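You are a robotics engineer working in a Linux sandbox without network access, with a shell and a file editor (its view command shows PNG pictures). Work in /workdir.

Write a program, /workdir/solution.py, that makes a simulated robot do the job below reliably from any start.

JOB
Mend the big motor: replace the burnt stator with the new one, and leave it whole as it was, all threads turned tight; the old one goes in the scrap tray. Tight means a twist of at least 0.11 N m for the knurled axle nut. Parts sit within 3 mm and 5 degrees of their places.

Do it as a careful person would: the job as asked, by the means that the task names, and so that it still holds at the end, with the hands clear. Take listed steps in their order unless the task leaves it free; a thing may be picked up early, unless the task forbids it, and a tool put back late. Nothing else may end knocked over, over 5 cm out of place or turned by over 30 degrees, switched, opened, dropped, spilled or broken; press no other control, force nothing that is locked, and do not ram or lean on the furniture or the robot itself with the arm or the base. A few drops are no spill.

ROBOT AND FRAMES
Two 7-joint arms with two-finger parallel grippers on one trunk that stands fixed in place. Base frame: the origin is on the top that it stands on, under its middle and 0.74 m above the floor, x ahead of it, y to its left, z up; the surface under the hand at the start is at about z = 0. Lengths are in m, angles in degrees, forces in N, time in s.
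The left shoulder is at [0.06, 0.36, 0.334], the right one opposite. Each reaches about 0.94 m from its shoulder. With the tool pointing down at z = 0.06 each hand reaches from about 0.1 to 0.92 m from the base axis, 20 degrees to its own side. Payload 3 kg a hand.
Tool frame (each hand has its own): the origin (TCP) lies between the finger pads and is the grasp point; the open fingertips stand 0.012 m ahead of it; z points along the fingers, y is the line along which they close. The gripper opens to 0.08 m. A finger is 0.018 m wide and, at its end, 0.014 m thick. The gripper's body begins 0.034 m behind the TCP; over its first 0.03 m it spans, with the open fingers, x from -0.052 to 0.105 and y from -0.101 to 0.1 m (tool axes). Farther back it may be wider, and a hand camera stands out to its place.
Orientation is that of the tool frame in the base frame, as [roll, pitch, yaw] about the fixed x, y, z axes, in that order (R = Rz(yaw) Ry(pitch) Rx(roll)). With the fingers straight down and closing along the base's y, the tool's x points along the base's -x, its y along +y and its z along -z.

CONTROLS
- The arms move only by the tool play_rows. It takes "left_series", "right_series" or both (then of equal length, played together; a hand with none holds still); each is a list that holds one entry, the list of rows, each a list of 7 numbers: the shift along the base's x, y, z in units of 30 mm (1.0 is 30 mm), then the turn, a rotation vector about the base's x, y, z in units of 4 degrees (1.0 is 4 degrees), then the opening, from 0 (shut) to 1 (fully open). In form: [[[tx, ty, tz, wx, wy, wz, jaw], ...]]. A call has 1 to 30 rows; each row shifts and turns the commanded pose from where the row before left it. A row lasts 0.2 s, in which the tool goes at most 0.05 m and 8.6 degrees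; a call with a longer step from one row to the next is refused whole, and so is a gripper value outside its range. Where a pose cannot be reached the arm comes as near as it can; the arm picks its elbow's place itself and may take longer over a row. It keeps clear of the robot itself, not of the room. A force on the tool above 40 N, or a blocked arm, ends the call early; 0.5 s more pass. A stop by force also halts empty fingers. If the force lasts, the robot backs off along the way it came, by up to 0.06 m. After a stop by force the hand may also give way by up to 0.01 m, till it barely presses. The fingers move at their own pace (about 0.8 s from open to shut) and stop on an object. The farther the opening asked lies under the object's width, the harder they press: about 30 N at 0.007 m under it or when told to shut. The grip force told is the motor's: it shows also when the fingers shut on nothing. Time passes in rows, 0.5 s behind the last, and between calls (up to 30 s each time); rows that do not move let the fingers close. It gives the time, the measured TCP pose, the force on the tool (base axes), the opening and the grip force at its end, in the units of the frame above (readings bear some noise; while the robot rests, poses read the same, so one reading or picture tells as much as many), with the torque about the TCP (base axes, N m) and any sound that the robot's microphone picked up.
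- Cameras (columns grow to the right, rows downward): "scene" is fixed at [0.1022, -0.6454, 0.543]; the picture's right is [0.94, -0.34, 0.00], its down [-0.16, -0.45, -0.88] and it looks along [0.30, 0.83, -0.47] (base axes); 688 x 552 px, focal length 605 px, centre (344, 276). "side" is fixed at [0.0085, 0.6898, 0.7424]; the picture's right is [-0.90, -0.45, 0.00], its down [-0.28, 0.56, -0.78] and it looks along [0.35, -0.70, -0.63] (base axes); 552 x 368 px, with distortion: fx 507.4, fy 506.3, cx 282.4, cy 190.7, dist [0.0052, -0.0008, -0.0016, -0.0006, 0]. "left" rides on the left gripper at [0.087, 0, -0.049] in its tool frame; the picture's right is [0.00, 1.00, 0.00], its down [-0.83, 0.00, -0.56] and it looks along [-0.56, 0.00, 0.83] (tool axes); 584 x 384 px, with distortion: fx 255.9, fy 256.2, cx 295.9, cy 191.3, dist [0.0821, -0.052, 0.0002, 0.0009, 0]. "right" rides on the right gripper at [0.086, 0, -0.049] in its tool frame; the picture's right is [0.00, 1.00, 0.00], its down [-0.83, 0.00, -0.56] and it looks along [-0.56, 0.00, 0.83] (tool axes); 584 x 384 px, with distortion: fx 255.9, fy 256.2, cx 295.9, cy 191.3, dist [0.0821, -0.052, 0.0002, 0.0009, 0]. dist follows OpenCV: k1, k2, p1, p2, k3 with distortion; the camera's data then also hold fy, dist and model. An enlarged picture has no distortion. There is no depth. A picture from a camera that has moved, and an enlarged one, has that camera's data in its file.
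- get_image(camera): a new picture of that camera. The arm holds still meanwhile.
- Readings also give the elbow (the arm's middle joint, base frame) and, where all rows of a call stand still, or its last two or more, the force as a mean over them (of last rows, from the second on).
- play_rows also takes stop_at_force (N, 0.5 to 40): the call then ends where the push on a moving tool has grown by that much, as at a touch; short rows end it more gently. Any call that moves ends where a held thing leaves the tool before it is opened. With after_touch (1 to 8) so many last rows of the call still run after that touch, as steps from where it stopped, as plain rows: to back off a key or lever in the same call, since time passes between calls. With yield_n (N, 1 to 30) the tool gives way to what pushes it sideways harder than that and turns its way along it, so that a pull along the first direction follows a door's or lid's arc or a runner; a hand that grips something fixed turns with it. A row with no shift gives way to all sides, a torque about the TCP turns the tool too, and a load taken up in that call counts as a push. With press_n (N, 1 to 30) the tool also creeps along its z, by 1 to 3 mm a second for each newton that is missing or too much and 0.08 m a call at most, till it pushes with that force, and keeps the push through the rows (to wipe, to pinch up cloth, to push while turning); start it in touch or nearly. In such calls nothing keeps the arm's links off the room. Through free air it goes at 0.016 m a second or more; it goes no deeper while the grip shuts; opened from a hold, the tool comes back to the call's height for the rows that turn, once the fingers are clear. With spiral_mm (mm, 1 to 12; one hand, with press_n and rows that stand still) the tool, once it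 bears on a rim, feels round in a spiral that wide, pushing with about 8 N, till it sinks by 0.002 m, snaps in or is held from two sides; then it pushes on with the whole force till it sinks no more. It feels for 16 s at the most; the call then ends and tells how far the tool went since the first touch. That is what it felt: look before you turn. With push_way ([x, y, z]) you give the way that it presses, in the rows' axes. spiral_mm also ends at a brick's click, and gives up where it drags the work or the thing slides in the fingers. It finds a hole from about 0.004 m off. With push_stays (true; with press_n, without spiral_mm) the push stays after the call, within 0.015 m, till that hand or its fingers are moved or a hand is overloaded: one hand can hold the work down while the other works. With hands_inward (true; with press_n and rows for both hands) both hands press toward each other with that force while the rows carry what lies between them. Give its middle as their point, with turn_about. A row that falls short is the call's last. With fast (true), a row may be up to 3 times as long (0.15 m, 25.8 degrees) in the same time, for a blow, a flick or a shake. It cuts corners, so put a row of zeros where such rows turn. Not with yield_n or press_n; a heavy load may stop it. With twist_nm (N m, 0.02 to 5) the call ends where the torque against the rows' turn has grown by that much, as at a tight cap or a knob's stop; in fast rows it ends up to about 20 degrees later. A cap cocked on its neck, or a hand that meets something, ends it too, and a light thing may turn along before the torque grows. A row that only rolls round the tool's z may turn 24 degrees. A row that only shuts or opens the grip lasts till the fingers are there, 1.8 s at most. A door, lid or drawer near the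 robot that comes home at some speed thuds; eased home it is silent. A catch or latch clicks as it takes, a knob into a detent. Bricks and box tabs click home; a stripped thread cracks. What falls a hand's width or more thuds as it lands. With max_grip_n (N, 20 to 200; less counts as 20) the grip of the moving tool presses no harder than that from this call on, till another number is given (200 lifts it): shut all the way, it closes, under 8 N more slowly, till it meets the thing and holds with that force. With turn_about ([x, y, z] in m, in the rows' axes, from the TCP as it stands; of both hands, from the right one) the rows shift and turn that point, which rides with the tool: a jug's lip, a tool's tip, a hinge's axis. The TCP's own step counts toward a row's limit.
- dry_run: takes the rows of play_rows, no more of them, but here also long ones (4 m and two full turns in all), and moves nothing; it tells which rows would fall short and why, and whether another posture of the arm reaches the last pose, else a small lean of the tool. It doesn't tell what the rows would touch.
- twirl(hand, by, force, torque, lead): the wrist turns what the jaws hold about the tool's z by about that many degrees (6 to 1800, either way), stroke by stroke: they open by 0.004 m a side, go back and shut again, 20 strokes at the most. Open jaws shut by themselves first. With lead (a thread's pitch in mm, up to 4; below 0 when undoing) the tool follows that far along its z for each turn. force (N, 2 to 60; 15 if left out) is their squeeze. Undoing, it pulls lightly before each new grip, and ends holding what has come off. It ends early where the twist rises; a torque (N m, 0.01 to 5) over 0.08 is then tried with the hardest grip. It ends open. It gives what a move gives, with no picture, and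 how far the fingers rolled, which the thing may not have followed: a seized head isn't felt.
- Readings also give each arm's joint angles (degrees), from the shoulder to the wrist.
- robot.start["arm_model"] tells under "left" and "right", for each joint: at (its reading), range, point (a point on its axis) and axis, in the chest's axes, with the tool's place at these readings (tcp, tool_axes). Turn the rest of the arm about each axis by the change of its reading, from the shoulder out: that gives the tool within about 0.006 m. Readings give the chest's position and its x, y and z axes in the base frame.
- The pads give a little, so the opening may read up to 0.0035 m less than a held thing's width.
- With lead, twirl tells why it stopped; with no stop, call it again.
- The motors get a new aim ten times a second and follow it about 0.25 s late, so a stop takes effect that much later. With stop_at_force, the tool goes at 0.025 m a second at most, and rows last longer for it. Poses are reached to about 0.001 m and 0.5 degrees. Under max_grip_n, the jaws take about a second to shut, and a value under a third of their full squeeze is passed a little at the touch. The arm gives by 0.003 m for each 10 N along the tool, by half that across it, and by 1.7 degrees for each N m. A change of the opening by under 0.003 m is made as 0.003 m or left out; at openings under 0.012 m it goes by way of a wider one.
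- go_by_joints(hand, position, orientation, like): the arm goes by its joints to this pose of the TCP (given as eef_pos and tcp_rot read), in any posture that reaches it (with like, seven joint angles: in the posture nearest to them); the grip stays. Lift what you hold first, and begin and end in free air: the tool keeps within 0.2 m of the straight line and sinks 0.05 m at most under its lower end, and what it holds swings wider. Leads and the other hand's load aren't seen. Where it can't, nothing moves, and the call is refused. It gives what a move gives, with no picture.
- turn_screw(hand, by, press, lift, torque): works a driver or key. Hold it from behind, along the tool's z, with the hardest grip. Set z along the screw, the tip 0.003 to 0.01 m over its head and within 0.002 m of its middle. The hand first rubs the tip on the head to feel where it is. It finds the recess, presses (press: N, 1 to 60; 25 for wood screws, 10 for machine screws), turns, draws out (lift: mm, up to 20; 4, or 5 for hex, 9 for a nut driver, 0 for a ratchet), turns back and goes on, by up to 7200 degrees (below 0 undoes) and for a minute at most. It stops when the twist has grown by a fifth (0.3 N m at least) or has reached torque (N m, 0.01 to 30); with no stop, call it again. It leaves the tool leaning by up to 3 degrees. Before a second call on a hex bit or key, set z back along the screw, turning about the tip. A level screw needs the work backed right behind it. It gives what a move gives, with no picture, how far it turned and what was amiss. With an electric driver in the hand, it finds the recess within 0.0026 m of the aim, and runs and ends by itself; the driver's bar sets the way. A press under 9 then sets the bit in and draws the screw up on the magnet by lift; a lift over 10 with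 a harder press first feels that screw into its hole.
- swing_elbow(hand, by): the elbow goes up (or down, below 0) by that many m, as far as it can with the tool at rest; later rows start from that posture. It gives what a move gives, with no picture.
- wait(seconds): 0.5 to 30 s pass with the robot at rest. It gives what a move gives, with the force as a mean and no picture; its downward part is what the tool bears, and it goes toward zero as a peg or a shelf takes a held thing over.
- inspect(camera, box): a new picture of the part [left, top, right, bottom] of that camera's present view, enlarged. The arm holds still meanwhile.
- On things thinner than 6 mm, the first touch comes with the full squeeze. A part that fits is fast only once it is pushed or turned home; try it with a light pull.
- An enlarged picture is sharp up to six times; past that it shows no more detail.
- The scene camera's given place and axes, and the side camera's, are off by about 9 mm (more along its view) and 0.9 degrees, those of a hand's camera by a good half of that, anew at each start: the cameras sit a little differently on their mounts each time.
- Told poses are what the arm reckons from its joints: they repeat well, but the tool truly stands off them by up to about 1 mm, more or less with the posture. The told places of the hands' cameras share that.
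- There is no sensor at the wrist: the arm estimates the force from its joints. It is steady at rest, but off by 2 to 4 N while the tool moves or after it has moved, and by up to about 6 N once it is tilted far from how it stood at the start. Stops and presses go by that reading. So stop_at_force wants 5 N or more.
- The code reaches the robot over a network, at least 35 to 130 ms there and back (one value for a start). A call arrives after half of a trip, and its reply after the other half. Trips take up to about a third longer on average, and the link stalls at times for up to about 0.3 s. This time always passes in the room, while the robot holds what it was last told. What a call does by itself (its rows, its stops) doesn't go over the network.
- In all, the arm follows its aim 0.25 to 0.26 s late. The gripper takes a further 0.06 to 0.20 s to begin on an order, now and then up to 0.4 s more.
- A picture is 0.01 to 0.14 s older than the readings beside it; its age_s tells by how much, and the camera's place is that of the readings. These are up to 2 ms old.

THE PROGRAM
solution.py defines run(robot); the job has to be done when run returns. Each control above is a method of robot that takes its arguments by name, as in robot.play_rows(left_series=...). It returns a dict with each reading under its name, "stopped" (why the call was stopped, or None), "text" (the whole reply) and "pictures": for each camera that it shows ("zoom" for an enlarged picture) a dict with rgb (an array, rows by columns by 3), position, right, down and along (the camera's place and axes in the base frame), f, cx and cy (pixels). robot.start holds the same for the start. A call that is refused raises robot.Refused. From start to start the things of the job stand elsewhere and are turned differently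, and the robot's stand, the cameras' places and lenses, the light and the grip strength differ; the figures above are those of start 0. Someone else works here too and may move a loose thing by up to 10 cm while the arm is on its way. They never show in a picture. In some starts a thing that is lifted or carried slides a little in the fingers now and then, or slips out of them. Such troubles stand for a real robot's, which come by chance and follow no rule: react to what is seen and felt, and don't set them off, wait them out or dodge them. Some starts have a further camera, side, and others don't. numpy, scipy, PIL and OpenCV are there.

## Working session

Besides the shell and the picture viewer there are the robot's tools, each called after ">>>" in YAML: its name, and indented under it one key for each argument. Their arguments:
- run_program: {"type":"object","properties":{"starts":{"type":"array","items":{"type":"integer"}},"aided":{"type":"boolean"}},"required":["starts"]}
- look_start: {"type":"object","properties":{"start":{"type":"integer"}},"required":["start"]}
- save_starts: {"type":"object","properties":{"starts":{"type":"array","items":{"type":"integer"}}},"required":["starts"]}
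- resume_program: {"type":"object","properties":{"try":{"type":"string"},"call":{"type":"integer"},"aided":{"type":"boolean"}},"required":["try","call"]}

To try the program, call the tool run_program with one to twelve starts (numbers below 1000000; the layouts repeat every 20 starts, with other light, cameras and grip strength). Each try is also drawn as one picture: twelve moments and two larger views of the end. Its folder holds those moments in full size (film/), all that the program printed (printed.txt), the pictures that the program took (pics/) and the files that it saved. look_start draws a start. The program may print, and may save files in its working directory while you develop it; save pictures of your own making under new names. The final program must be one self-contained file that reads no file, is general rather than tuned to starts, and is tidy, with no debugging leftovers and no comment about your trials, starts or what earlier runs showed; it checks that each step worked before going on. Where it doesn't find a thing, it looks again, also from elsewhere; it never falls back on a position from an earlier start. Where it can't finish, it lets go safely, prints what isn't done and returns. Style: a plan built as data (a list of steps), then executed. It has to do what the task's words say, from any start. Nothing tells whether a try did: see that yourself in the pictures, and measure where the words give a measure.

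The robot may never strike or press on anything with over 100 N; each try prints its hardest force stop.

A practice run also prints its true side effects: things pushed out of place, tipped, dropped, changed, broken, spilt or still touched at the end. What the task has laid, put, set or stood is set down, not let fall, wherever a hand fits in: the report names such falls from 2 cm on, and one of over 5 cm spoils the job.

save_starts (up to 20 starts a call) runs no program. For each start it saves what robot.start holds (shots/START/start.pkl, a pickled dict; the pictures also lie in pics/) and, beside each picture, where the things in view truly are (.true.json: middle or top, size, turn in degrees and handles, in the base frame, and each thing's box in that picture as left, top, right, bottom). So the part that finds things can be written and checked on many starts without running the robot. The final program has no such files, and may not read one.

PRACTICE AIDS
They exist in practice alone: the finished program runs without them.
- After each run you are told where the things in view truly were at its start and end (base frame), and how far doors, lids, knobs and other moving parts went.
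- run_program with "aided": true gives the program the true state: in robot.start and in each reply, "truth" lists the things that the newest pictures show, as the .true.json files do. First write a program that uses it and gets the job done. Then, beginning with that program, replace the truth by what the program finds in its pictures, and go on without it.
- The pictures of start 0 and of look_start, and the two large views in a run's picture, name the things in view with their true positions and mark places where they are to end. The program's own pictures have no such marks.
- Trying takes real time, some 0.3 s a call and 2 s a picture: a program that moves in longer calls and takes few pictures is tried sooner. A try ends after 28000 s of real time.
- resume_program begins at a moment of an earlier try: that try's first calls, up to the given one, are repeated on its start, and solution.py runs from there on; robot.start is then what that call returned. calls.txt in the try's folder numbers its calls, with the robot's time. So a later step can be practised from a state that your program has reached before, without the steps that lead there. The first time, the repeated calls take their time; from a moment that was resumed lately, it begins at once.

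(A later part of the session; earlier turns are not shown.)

View /tmp/m0.png

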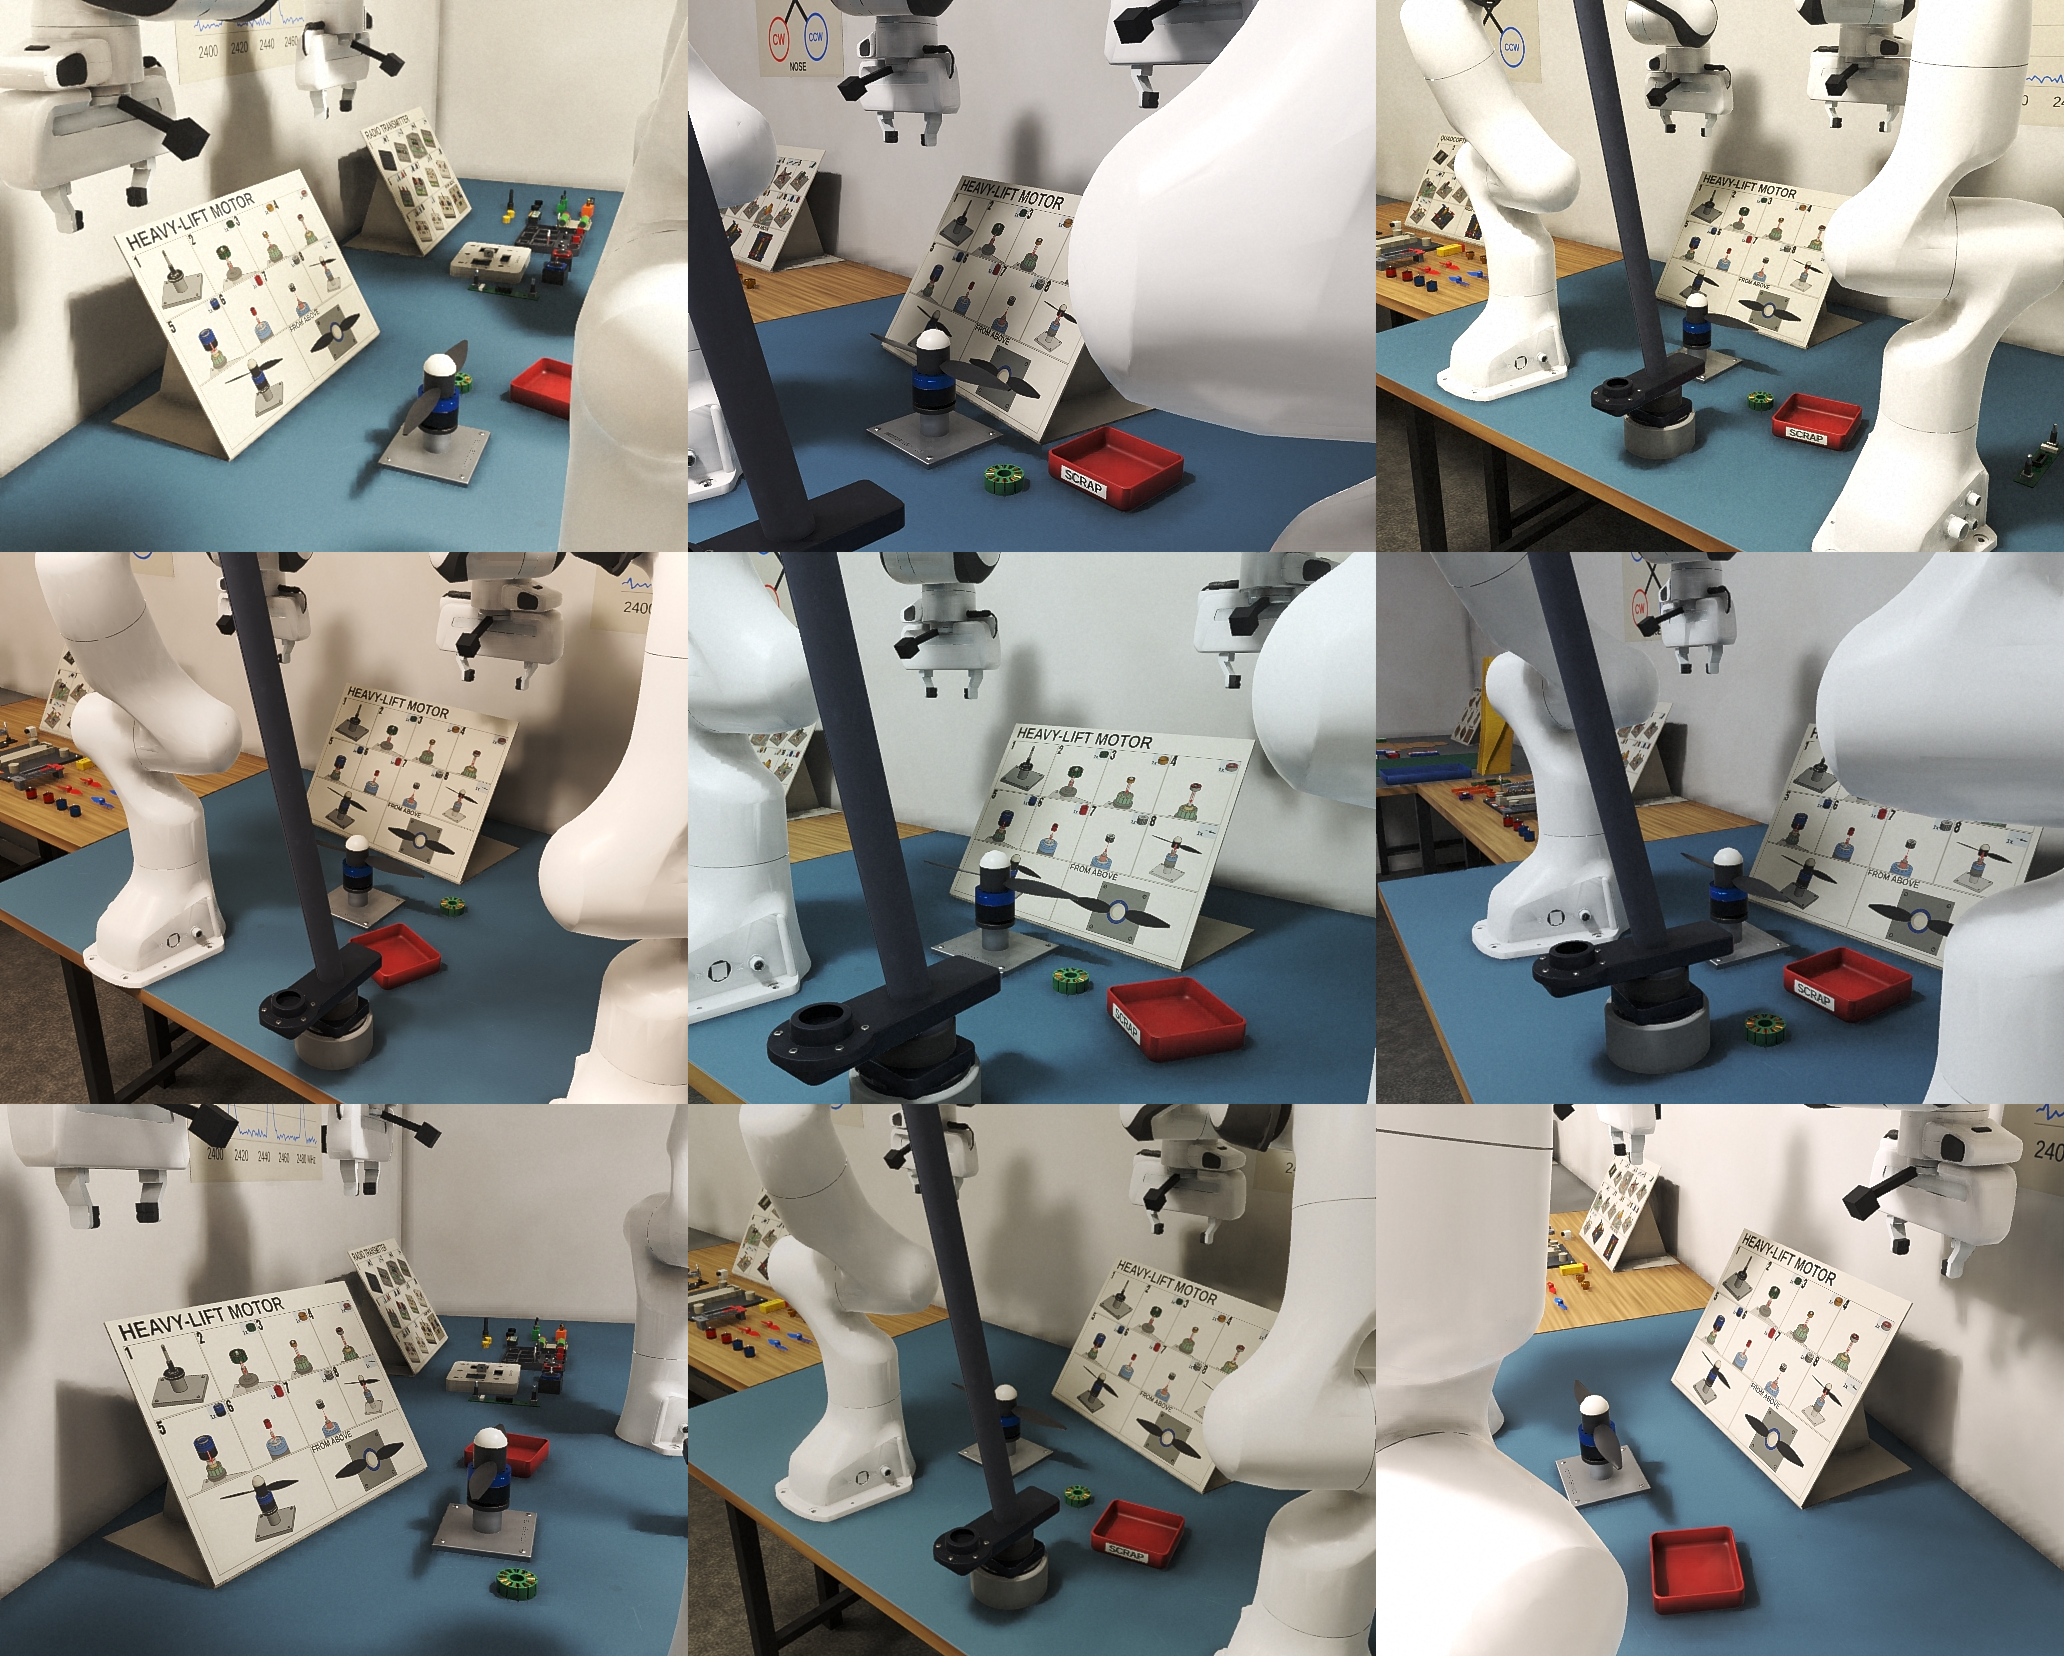

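View /tmp/m1.png

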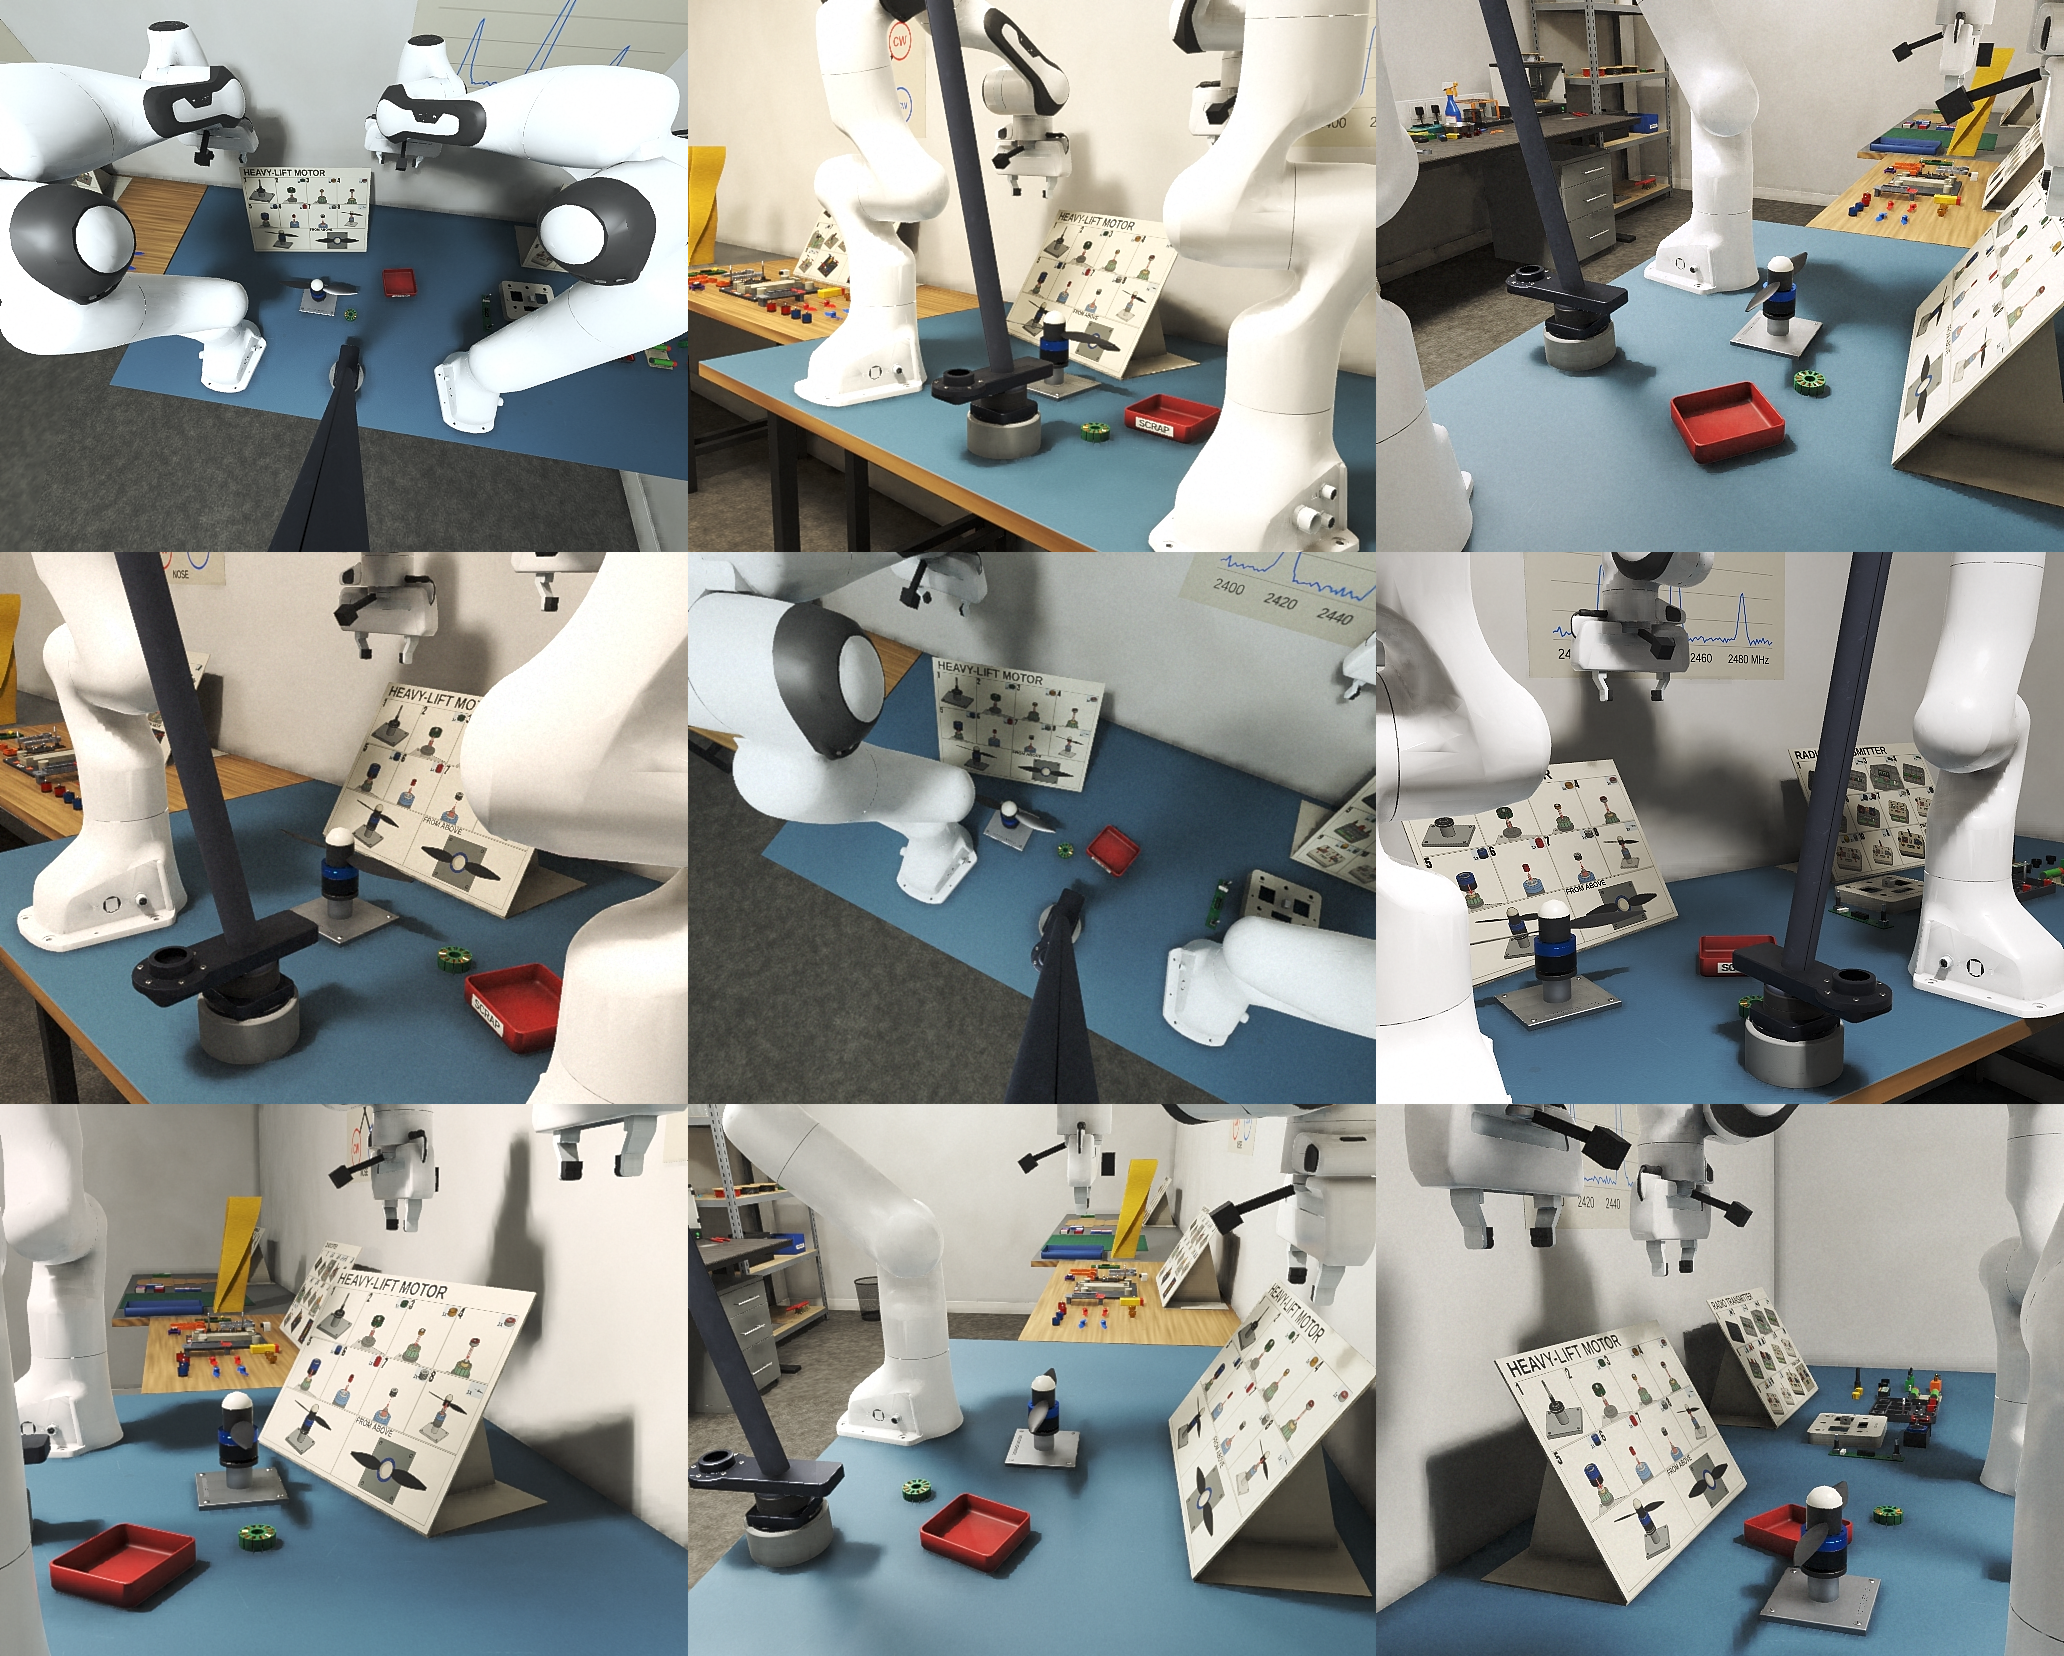

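```bash
cd /workdir; cat > solution.py <<'E'
def run(robot):
    for box in ([100,170,390,470],[150,230,230,320],[200,210,270,300],[250,205,330,290],[290,195,350,275],[170,310,260,390],[230,290,300,370],[290,270,350,350],[340,250,400,330],[200,360,320,470],[310,310,420,420],[420,300,560,480],[485,450,545,510]):
        r=robot.inspect(camera='scene',box=box)
    print(r['text'])
    print({k:v for k,v in r['pictures']['zoom'].items() if k!='rgb'}, r['pictures']['zoom']['rgb'].shape)
    print([m for m in dir(robot) if not m.startswith('_')])
    print(robot.start.get('truth'))
E
```

```text
(no output)
```

>>> run_program:
  starts: [7]
  aided: true

```text
start 7: the program ran to its end; ended at 2 s after 13 calls; force stops 0; side effects: none; picture: runs/002_start7/film.png
truly, at the start (base frame, m): new stator middle [0.246, 0.199, 0.007], turned -68.0 degrees; motor bell middle [0.291, 0.078, 0.07], turned -90.0 degrees; large black propeller middle [0.291, 0.077, 0.108], turned -90.0 degrees; lift scrap top [0.291, -0.17, 0.004], turned 78.0 degrees; motor leaflet middle [0.561, 0.057, 0.133], turned -110.0 degrees; scrap tray middle [0.291, -0.17, 0.014], turned 78.0 degrees
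truly, at the end (base frame, m): new stator middle [0.246, 0.199, 0.007], turned -68.0 degrees; motor bell middle [0.291, 0.078, 0.07], turned -90.0 degrees; large black propeller middle [0.291, 0.077, 0.108], turned -90.0 degrees; lift scrap top [0.291, -0.17, 0.004], turned 78.0 degrees; motor leaflet middle [0.561, 0.057, 0.133], turned -110.0 degrees; scrap tray middle [0.291, -0.17, 0.014], turned 78.0 degrees
9.20 times; it has an f, cx and cy of its own
{'position': array([0.2178, 0.9124, 0.4026]), 'right': array([-0.9563, -0.2924,  0.    ]), 'down': array([-0.0731,  0.2389, -0.9683]), 'along': array([ 0.2831, -0.926 , -0.2499]), 'f': 6976.4, 'cx': -1229.2, 'cy': -1600.8, 'age_s': 0.113} (552, 688, 3)
['Refused', 'start']
[{'name': 'new stator', 'centre': [0.246, 0.199, 0.007], 'size': [0.041, 0.041, 0.014], 'yaw': -68.0, 'tilt': 0, 'foot_top_z': [0.0, 0.014]}, {'name': 'motor bell', 'centre': [0.291, 0.078, 0.07], 'size': [0.05, 0.05, 0.04], 'yaw': -90.0, 'tilt': 0, 'foot_top_z': [0.05, 0.09]}, {'name': 'large black propeller', 'centre': [0.291, 0.077, 0.108], 'size': [0.254, 0.038, 0.047], 'yaw': -90.0, 'tilt': 0, 'foot_top_z': [0.085, 0.132]}, {'name': 'lift scrap', 'top': [0.291, -0.17, 0.004], 'size': [0.104, 0.094], 'yaw': 78.0}, {'name': 'motor leaflet', 'centre': [0.561, 0.057, 0.133], 'size': [0.42, 0.193, 0.265], 'yaw': -110.0, 'tilt': 0, 'foot_top_z': [0.0, 0.265]}, {'name': 'scrap tray', 'centre': [0.291, -0.17, 0.014], 'size': [0.11, 0.1, 0.028], 'yaw': 78.0, 'tilt': 0, 'foot_top_z': [0.0, 0.028]}]
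```

```bash
cd /workdir; ls -R runs | head -80; cat runs/002_start7/calls.txt; python3 -c "
from PIL import Image
import glob
fs=sorted(glob.glob('runs/002_start7/pics/*zoom*.png'))
print(fs)
W=Image.new('RGB',(688*3,552*3))
for i,f in enumerate(fs[1:10]):
    W.paste(Image.open(f),(688*(i%3),552*(i//3)))
W.save('/tmp/m0.png')
W=Image.new('RGB',(688*2,552*2))
for i,f in enumerate([fs[0]]+fs[10:]):
    W.paste(Image.open(f),(688*(i%2),552*(i//2)))
W.save('/tmp/m1.png')
"
```

```text
runs:
002_start7

runs/002_start7:
calls.txt
film
film.png
pics
printed.txt
solution.py

runs/002_start7/film:
00_0s.png
01_0s.png
02_0s.png
03_0s.png
04_0s.png
05_0s.png
06_2s.png
07_2s.png
08_2s.png
09_2s.png
10_2s.png
11_2s.png

runs/002_start7/pics:
000_left.json
000_left.png
000_right.json
000_right.png
000_scene.json
000_scene.png
000_side.json
000_side.png
001_zoom.json
001_zoom.png
002_zoom.json
002_zoom.png
003_zoom.json
003_zoom.png
004_zoom.json
004_zoom.png
005_zoom.json
005_zoom.png
006_zoom.json
006_zoom.png
007_zoom.json
007_zoom.png
008_zoom.json
008_zoom.png
009_zoom.json
009_zoom.png
010_zoom.json
010_zoom.png
011_zoom.json
011_zoom.png
012_zoom.json
012_zoom.png
013_zoom.json
013_zoom.png
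1 0.1 s inspect
2 0.2 s inspect
3 0.4 s inspect
4 0.5 s inspect
5 0.7 s inspect
6 0.8 s inspect
7 0.9 s inspect
8 1.1 s inspect
9 1.2 s inspect
10 1.4 s inspect
11 1.5 s inspect
12 1.6 s inspect
13 1.8 s inspect
['runs/002_start7/pics/001_zoom.png', 'runs/002_start7/pics/002_zoom.png', 'runs/002_start7/pics/003_zoom.png', 'runs/002_start7/pics/004_zoom.png', 'runs/002_start7/pics/005_zoom.png', 'runs/002_start7/pics/006_zoom.png', 'runs/002_start7/pics/007_zoom.png', 'runs/002_start7/pics/008_zoom.png', 'runs/002_start7/pics/009_zoom.png', 'runs/002_start7/pics/010_zoom.png', 'runs/002_start7/pics/011_zoom.png', 'runs/002_start7/pics/012_zoom.png', 'runs/002_start7/pics/013_zoom.png']
```

View /tmp/m0.png

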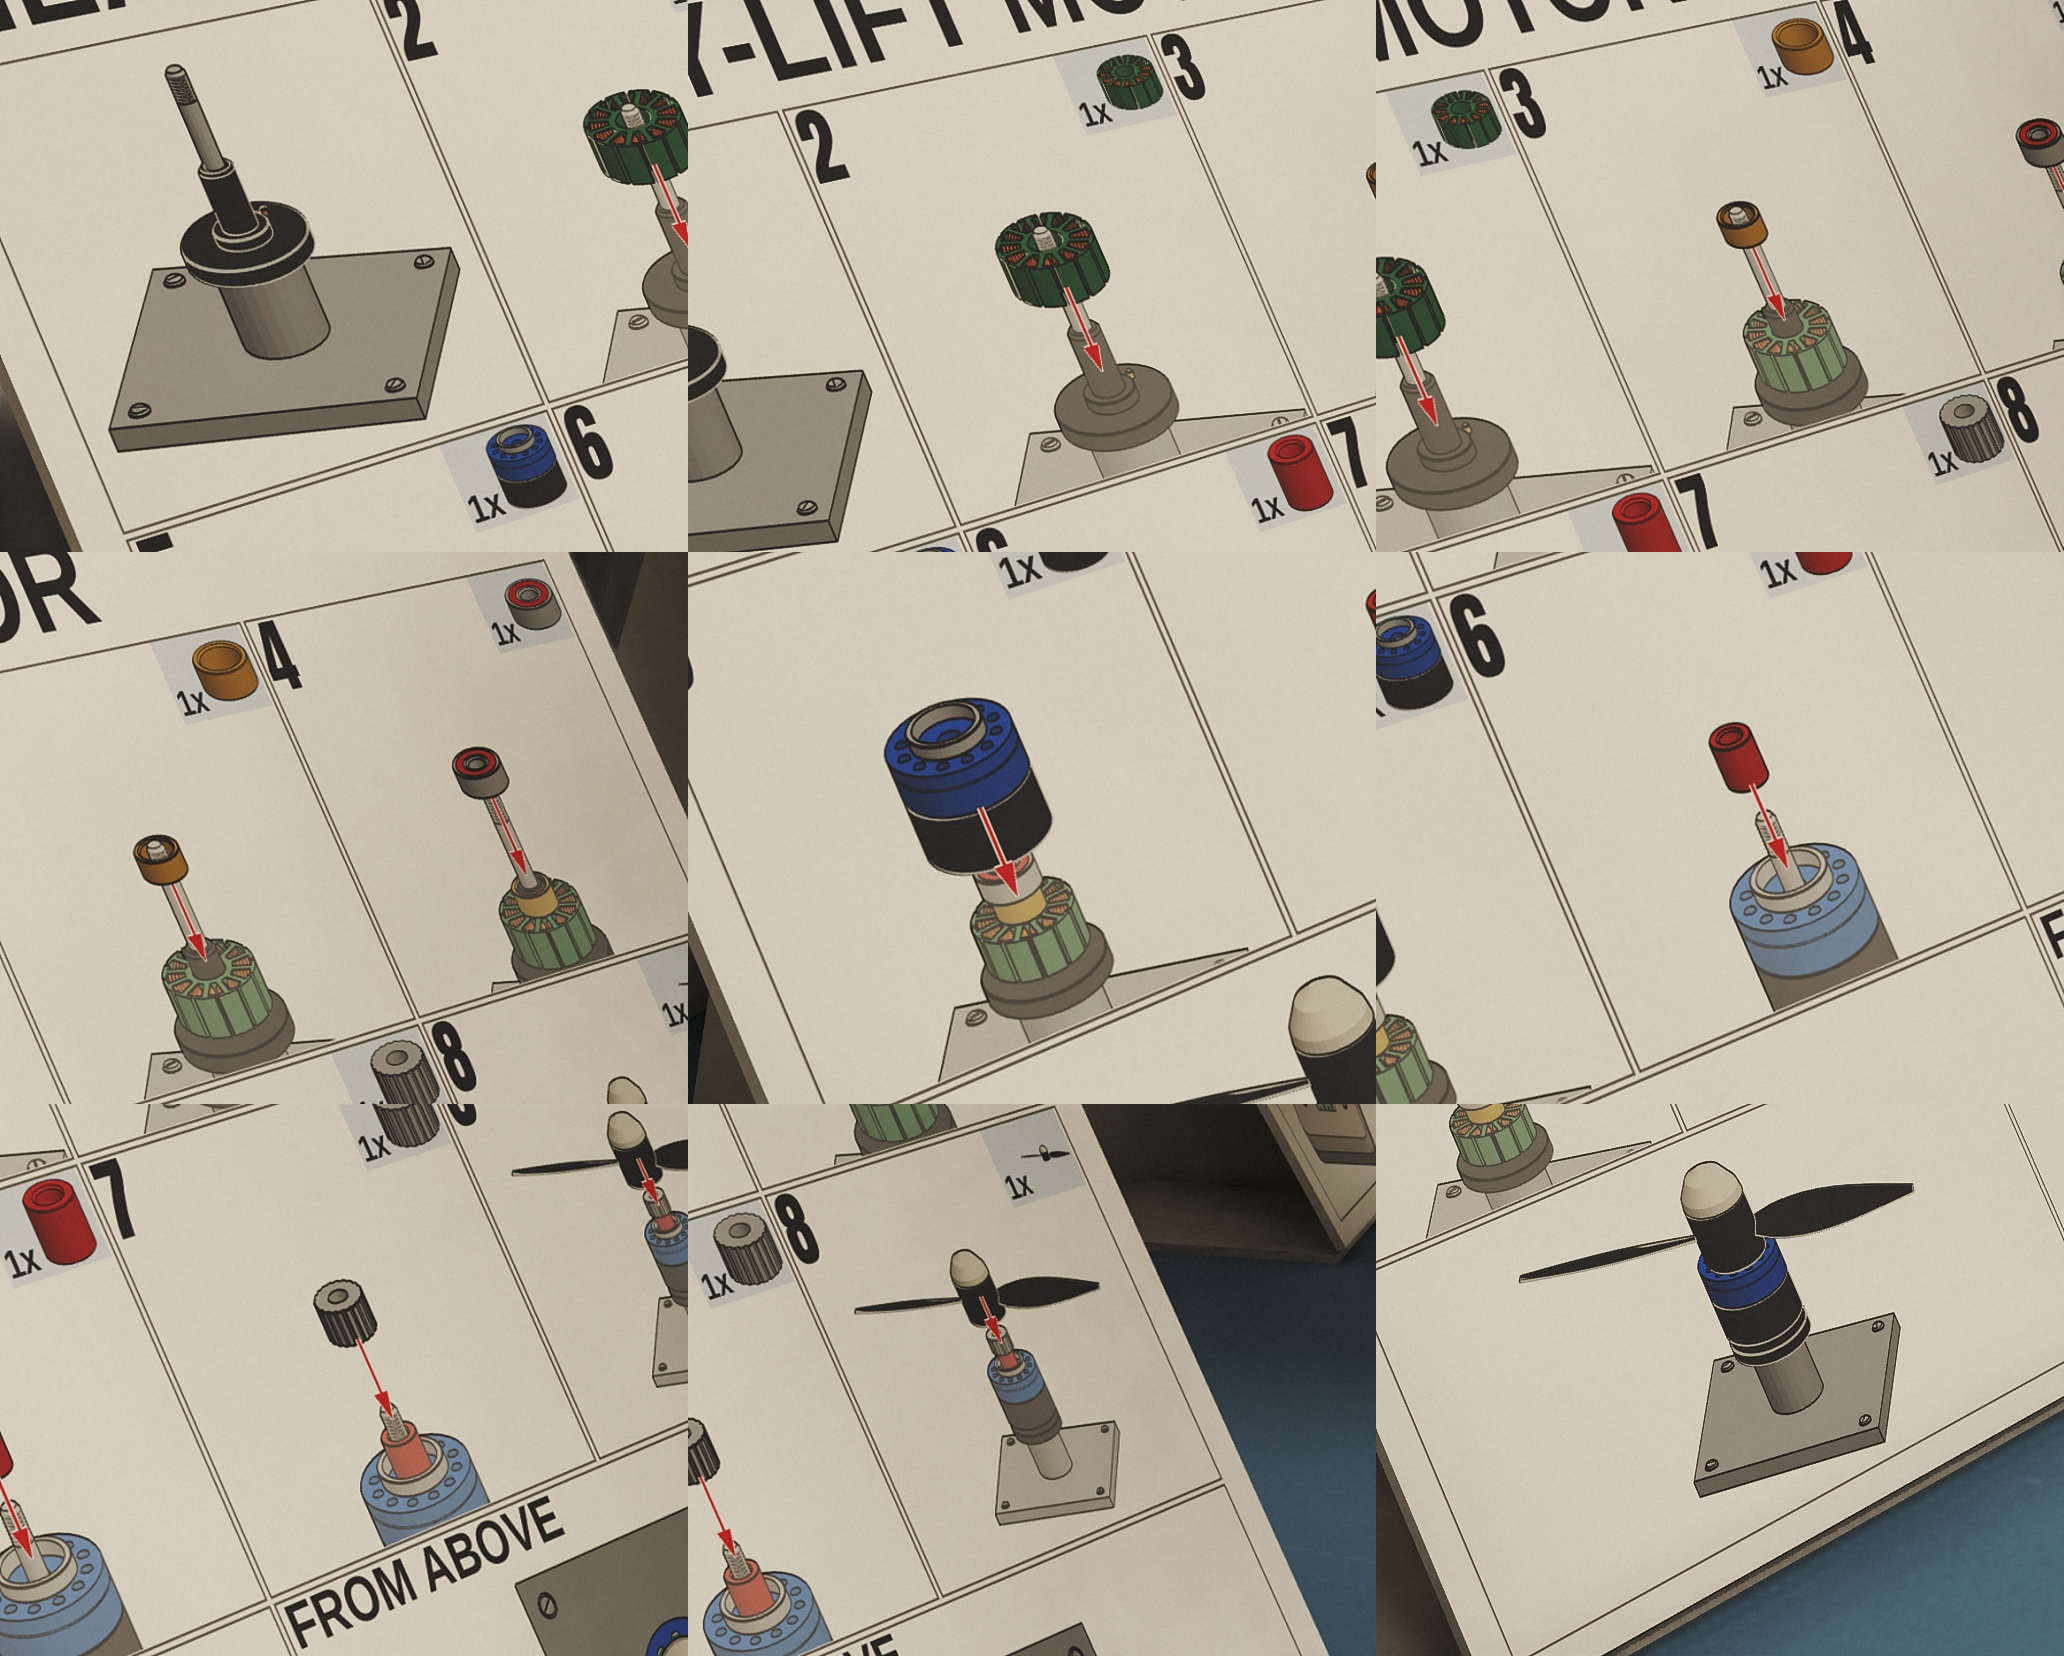

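View /tmp/m1.png

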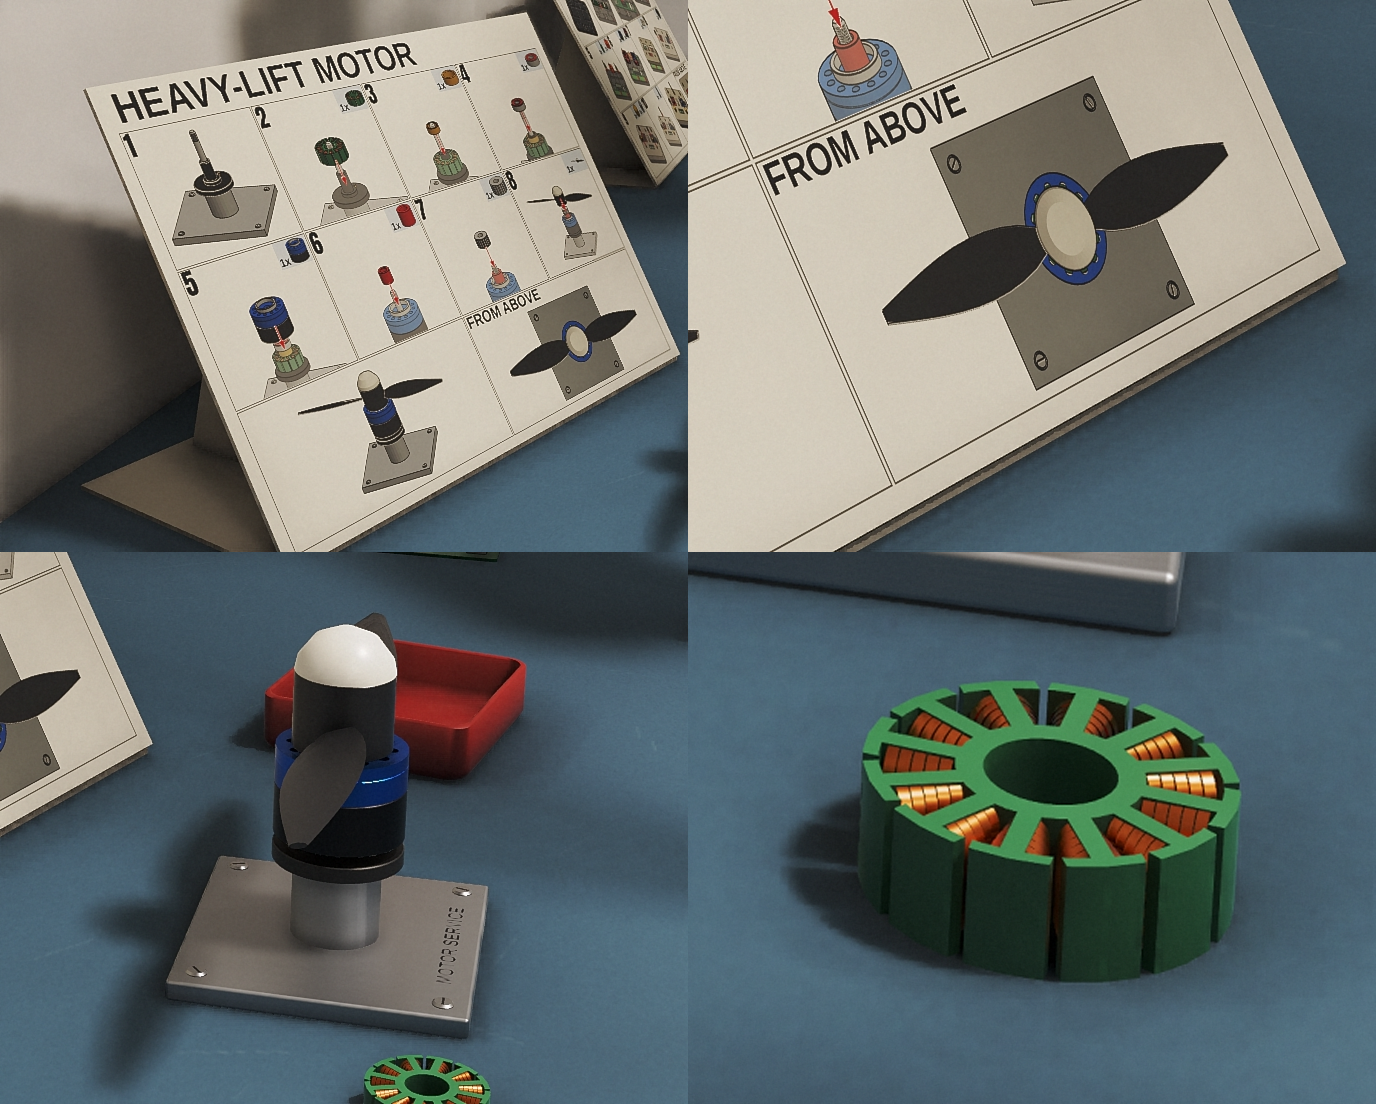

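```bash
mkdir -p /workdir/dev; cd /workdir; cat > dev/lib.py <<'E'
import numpy as np, time, json
from scipy.spatial.transform import Rotation as Rot
np.set_printoptions(precision=4,suppress=True,linewidth=200)
R0=np.diag([-1.,1,-1])
def down(yaw,tilt=0):
    return Rot.from_euler('z',yaw,degrees=True).as_matrix()@R0@Rot.from_euler('y',tilt,degrees=True).as_matrix()
class Arm:
    def __init__(s,robot,side,state):
        s.r=robot; s.side=side; s.st=state; s.jaw=min(1,state['last'][side+'_finger_gap']/0.08); s.seen=set()
    @property
    def last(s): return s.st['last']
    @property
    def p(s): return np.array(s.last[s.side+'_eef_pos'])
    @property
    def R(s): return Rot.from_euler('xyz',s.last[s.side+'_tcp_rot'],degrees=True).as_matrix()
    def show(s,tag=''):
        l=s.last;k=s.side
        print(f"{tag:14s} t={l['clock']} p={l[k+'_eef_pos']} r={l[k+'_tcp_rot']} F={l[k+'_ft_force']} M={l[k+'_moment']} gap={l[k+'_finger_gap']} g={l[k+'_grip_force']} q={l[k+'_joint angles']} stop={l['stopped']}")
        extra=[x for x in l['text'].split('\n') if not x.startswith(('left_','right_','chest','clock'))]
        if extra: print('      ',extra)
    def call(s,name,**k):
        r=getattr(s.r,name)(**k)
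        if s.side+'_eef_pos' in r: s.st['last']=r
        return r
    def rows(s,rows,tag='',**k):
        for i in range(0,len(rows),30):
            r=s.call('play_rows',**{s.side+'_series':[[list(map(float,x)) for x in rows[i:i+30]]]},**k)
            if r['stopped']: break
        s.show(tag); return r
    def line(s,dp,rv=(0,0,0),step=0.03,astep=8,jaw=None):
        if jaw is not None: s.jaw=jaw
        dp=np.array(dp,float); rv=np.array(rv,float)
        n=int(max(1,np.ceil(np.linalg.norm(dp)/step),np.ceil(np.linalg.norm(rv)/astep)))
        return [[*(dp/n/0.03),*(rv/n/4),s.jaw]]*n
    def to(s,p,R=None,step=0.03,jaw=None,tag='to',hold=1,**k):
        rv=(0,0,0) if R is None else Rot.from_matrix(R@s.R.T).as_rotvec(degrees=True)
        return s.rows(s.line(np.array(p)-s.p,rv,step,jaw=jaw)+[[0]*6+[s.jaw]]*hold,tag,**k)
    def by(s,dp,rv=(0,0,0),step=0.03,astep=8,jaw=None,tag='by',hold=1,**k):
        return s.rows(s.line(dp,rv,step,astep,jaw=jaw)+[[0]*6+[s.jaw]]*hold,tag,**k)
    def grip(s,gap,**k):
        s.jaw=gap/0.08
        return s.rows([[0]*6+[s.jaw]]*3,'grip',**k)
    def truth(s,r):
        for t in r.get('truth',[]):
            if 'leaflet' not in t['name'] and 'scrap' not in t['name']: print('   T',{k:v for k,v in t.items()})
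    def img(s,cam=None):
        r=s.call('get_image',camera=cam or s.side); s.truth(r); return r
    def zoom(s,cam,pt,size):
        """enlarge round a 3D point"""
        if cam in('left','right'):
            a=Arm(s.r,cam,s.st); R=a.R; c=s.st['cam'][cam]
            pos=a.p+R@c['position']; ax=[R@c[k] for k in('right','down','along')]
        else:
            c=s.st['cam'][cam]; pos=c['position']; ax=[c[k] for k in('right','down','along')]
        d=np.array(pt)-pos; z=d@ax[2]
        u=c['cx']+c['f']*(d@ax[0])/z; v=c['cy']+c['f']*(d@ax[1])/z
        h=c['f']*size/z/2; H,W=c['shape']; w=h*W/H
        box=[int(max(0,u-w)),int(max(0,v-h)),int(min(W,u+w)),int(min(H,v+h))]
        try:
            r=s.call('inspect',camera=cam,box=box); s.truth(r); return r
        except s.r.Refused as e: print('refused',e,box)
def setup(robot,start_no=None):
    import pickle
    st={'last':robot.start,'cam':{}}
    s0=robot.start if start_no is None else pickle.load(open(f'/workdir/shots/{start_no}/start.pkl','rb'))
    for k,c in s0['pictures'].items():
        d={x:c[x] for x in('position','right','down','along','f','cx','cy')}; d['shape']=c['rgb'].shape[:2]
        if k in('left','right'):
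            R=Rot.from_euler('xyz',s0[k+'_tcp_rot'],degrees=True).as_matrix()
            d['position']=R.T@(c['position']-np.array(s0[k+'_eef_pos']))
            for x in('right','down','along'): d[x]=R.T@c[x]
        st['cam'][k]=d
    return Arm(robot,'left',st),Arm(robot,'right',st)
E
cat > dev/mk.sh <<'E'
#!/bin/bash
cat /workdir/dev/lib.py > /workdir/solution.py; cat >> /workdir/solution.py
E
chmod +x dev/mk.sh
cat > dev/mont.py <<'E'
import sys,glob
from PIL import Image,ImageDraw
def mont(fs,out='/tmp/m.png',cols=3,scale=1.0):
    ims=[Image.open(f).convert('RGB') for f in fs]
    w=int(max(i.width for i in ims)*scale);h=int(max(i.height for i in ims)*scale)
    rows=(len(ims)+cols-1)//cols
    W=Image.new('RGB',(w*min(cols,len(ims)),h*rows))
    for k,(i,f) in enumerate(zip(ims,fs)):
        i=i.resize((int(i.width*scale),int(i.height*scale)),Image.LANCZOS)
        ImageDraw.Draw(i).text((3,3),f.split('/')[-1],fill=(255,255,0))
        W.paste(i,(w*(k%cols),h*(k//cols)))
    W.save(out)
if __name__=='__main__':
    cols=int(sys.argv[1]);scale=float(sys.argv[2])
    mont(sys.argv[3:],cols=cols,scale=scale)
E
dev/mk.sh <<'E'
def run(robot):
    L,R=setup(robot)
    M=np.array([0.291,0.0775,0])
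    R.to([0.29,-0.05,0.33],down(90))
    R.img()
    R.to(M+[0,0,0.18],down(90))
    R.img()
    R.zoom('right',M+[0,0,0.09],0.1)
    R.to(M+[0,0,0.106],down(90),step=0.015,stop_at_force=10)
    R.img()
    R.grip(0,max_grip_n=40)
    R.img()
    for i in range(5):
        R.by([0,0,0.002],hold=2)
    R.by([0,0,0.05],step=0.01)
    R.img()
    R.zoom('scene',M+[0,0,0.11],0.12)
    R.zoom('right',M+[0,0,0.10],0.06)
E
```

```text
(no output)
```

>>> run_program:
  starts: [7]
  aided: true

```text
start 7: the program ran to its end; ended at 20 s after 18 calls; force stops 0; side effects: lift prop is still touched; picture: runs/003_start7/film.png
truly, at the start (base frame, m): new stator middle [0.246, 0.199, 0.007], turned -68.0 degrees; motor bell middle [0.291, 0.078, 0.07], turned -90.0 degrees; large black propeller middle [0.291, 0.077, 0.108], turned -90.0 degrees; lift scrap top [0.291, -0.17, 0.004], turned 78.0 degrees; motor leaflet middle [0.561, 0.057, 0.133], turned -110.0 degrees; scrap tray middle [0.291, -0.17, 0.014], turned 78.0 degrees
truly, at the end (base frame, m): new stator middle [0.246, 0.199, 0.007], turned -68.0 degrees; motor bell middle [0.291, 0.077, 0.07], turned -90.0 degrees; red spacer middle [0.291, 0.077, 0.092], turned -90.0 degrees; knurled axle nut middle [0.291, 0.077, 0.105], turned -90.0 degrees; large black propeller middle [0.29, 0.077, 0.168], turned -90.0 degrees; lift scrap top [0.291, -0.17, 0.004], turned 78.0 degrees; motor leaflet middle [0.561, 0.057, 0.133], turned -110.0 degrees; scrap tray middle [0.291, -0.17, 0.014], turned 78.0 degrees
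, -90.1] F=[0.5, 0.2, -0.7] M=[0.02, 0.0, -0.02] gap=0.0374 g=36.1 q=[45.9, 14.0, 15.4, 138.6, -7.5, 27.9, -22.4] stop=None
       ["right joints allow a turn about the tool's z of: [150.0, -220.0]"]
by             t=17.7 p=[0.2904, 0.0769, 0.116] r=[179.9, 0.1, -90.1] F=[1.3, 0.2, -1.4] M=[0.0, 0.16, -0.05] gap=0.0374 g=35.6 q=[45.8, 13.7, 15.5, 138.7, -7.3, 28.3, -22.6] stop=None
       ["right joints allow a turn about the tool's z of: [150.0, -220.0]"]
by             t=19.5 p=[0.2901, 0.0768, 0.166] r=[179.9, 0.1, -90.1] F=[1.3, 1.1, -2.4] M=[-0.02, 0.18, 0.02] gap=0.0374 g=35.6 q=[44.5, 6.6, 17.4, 138.5, -3.1, 35.2, -25.6] stop=None
       ["right joints allow a turn about the tool's z of: [140.0, -220.0]"]
   T {'name': 'new stator', 'centre': [0.246, 0.199, 0.007], 'size': [0.041, 0.041, 0.014], 'yaw': -68.0, 'tilt': 0, 'foot_top_z': [0.0, 0.014]}
   T {'name': 'motor bell', 'centre': [0.291, 0.077, 0.07], 'size': [0.05, 0.05, 0.04], 'yaw': -90.0, 'tilt': 0, 'foot_top_z': [0.05, 0.09]}
   T {'name': 'large black propeller', 'centre': [0.29, 0.077, 0.168], 'size': [0.254, 0.038, 0.047], 'yaw': -90.0, 'tilt': 0, 'foot_top_z': [0.144, 0.191]}
   T {'name': 'burnt stator', 'centre': [0.291, 0.078, 0.056], 'size': [0.041, 0.041, 0.014], 'yaw': -90.0, 'tilt': 0, 'foot_top_z': [0.049, 0.063]}
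   T {'name': 'new stator', 'centre': [0.246, 0.199, 0.007], 'size': [0.041, 0.041, 0.014], 'yaw': -68.0, 'tilt': 0, 'foot_top_z': [0.0, 0.014]}
   T {'name': 'motor bell', 'centre': [0.291, 0.077, 0.07], 'size': [0.05, 0.05, 0.04], 'yaw': -90.0, 'tilt': 0, 'foot_top_z': [0.05, 0.09]}
   T {'name': 'red spacer', 'centre': [0.291, 0.077, 0.092], 'size': [0.016, 0.016, 0.014], 'yaw': -90.0, 'tilt': 0, 'foot_top_z': [0.085, 0.099]}
   T {'name': 'knurled axle nut', 'centre': [0.291, 0.077, 0.105], 'size': [0.022, 0.022, 0.012], 'yaw': -90.0, 'tilt': 0, 'foot_top_z': [0.099, 0.111]}
   T {'name': 'large black propeller', 'centre': [0.29, 0.077, 0.168], 'size': [0.254, 0.038, 0.047], 'yaw': -90.0, 'tilt': 0, 'foot_top_z': [0.144, 0.191]}
   T {'name': 'new stator', 'centre': [0.246, 0.199, 0.007], 'size': [0.041, 0.041, 0.014], 'yaw': -68.0, 'tilt': 0, 'foot_top_z': [0.0, 0.014]}
   T {'name': 'motor bell', 'centre': [0.291, 0.077, 0.07], 'size': [0.05, 0.05, 0.04], 'yaw': -90.0, 'tilt': 0, 'foot_top_z': [0.05, 0.09]}
   T {'name': 'large black propeller', 'centre': [0.29, 0.077, 0.168], 'size': [0.254, 0.038, 0.047], 'yaw': -90.0, 'tilt': 0, 'foot_top_z': [0.144, 0.191]}
```

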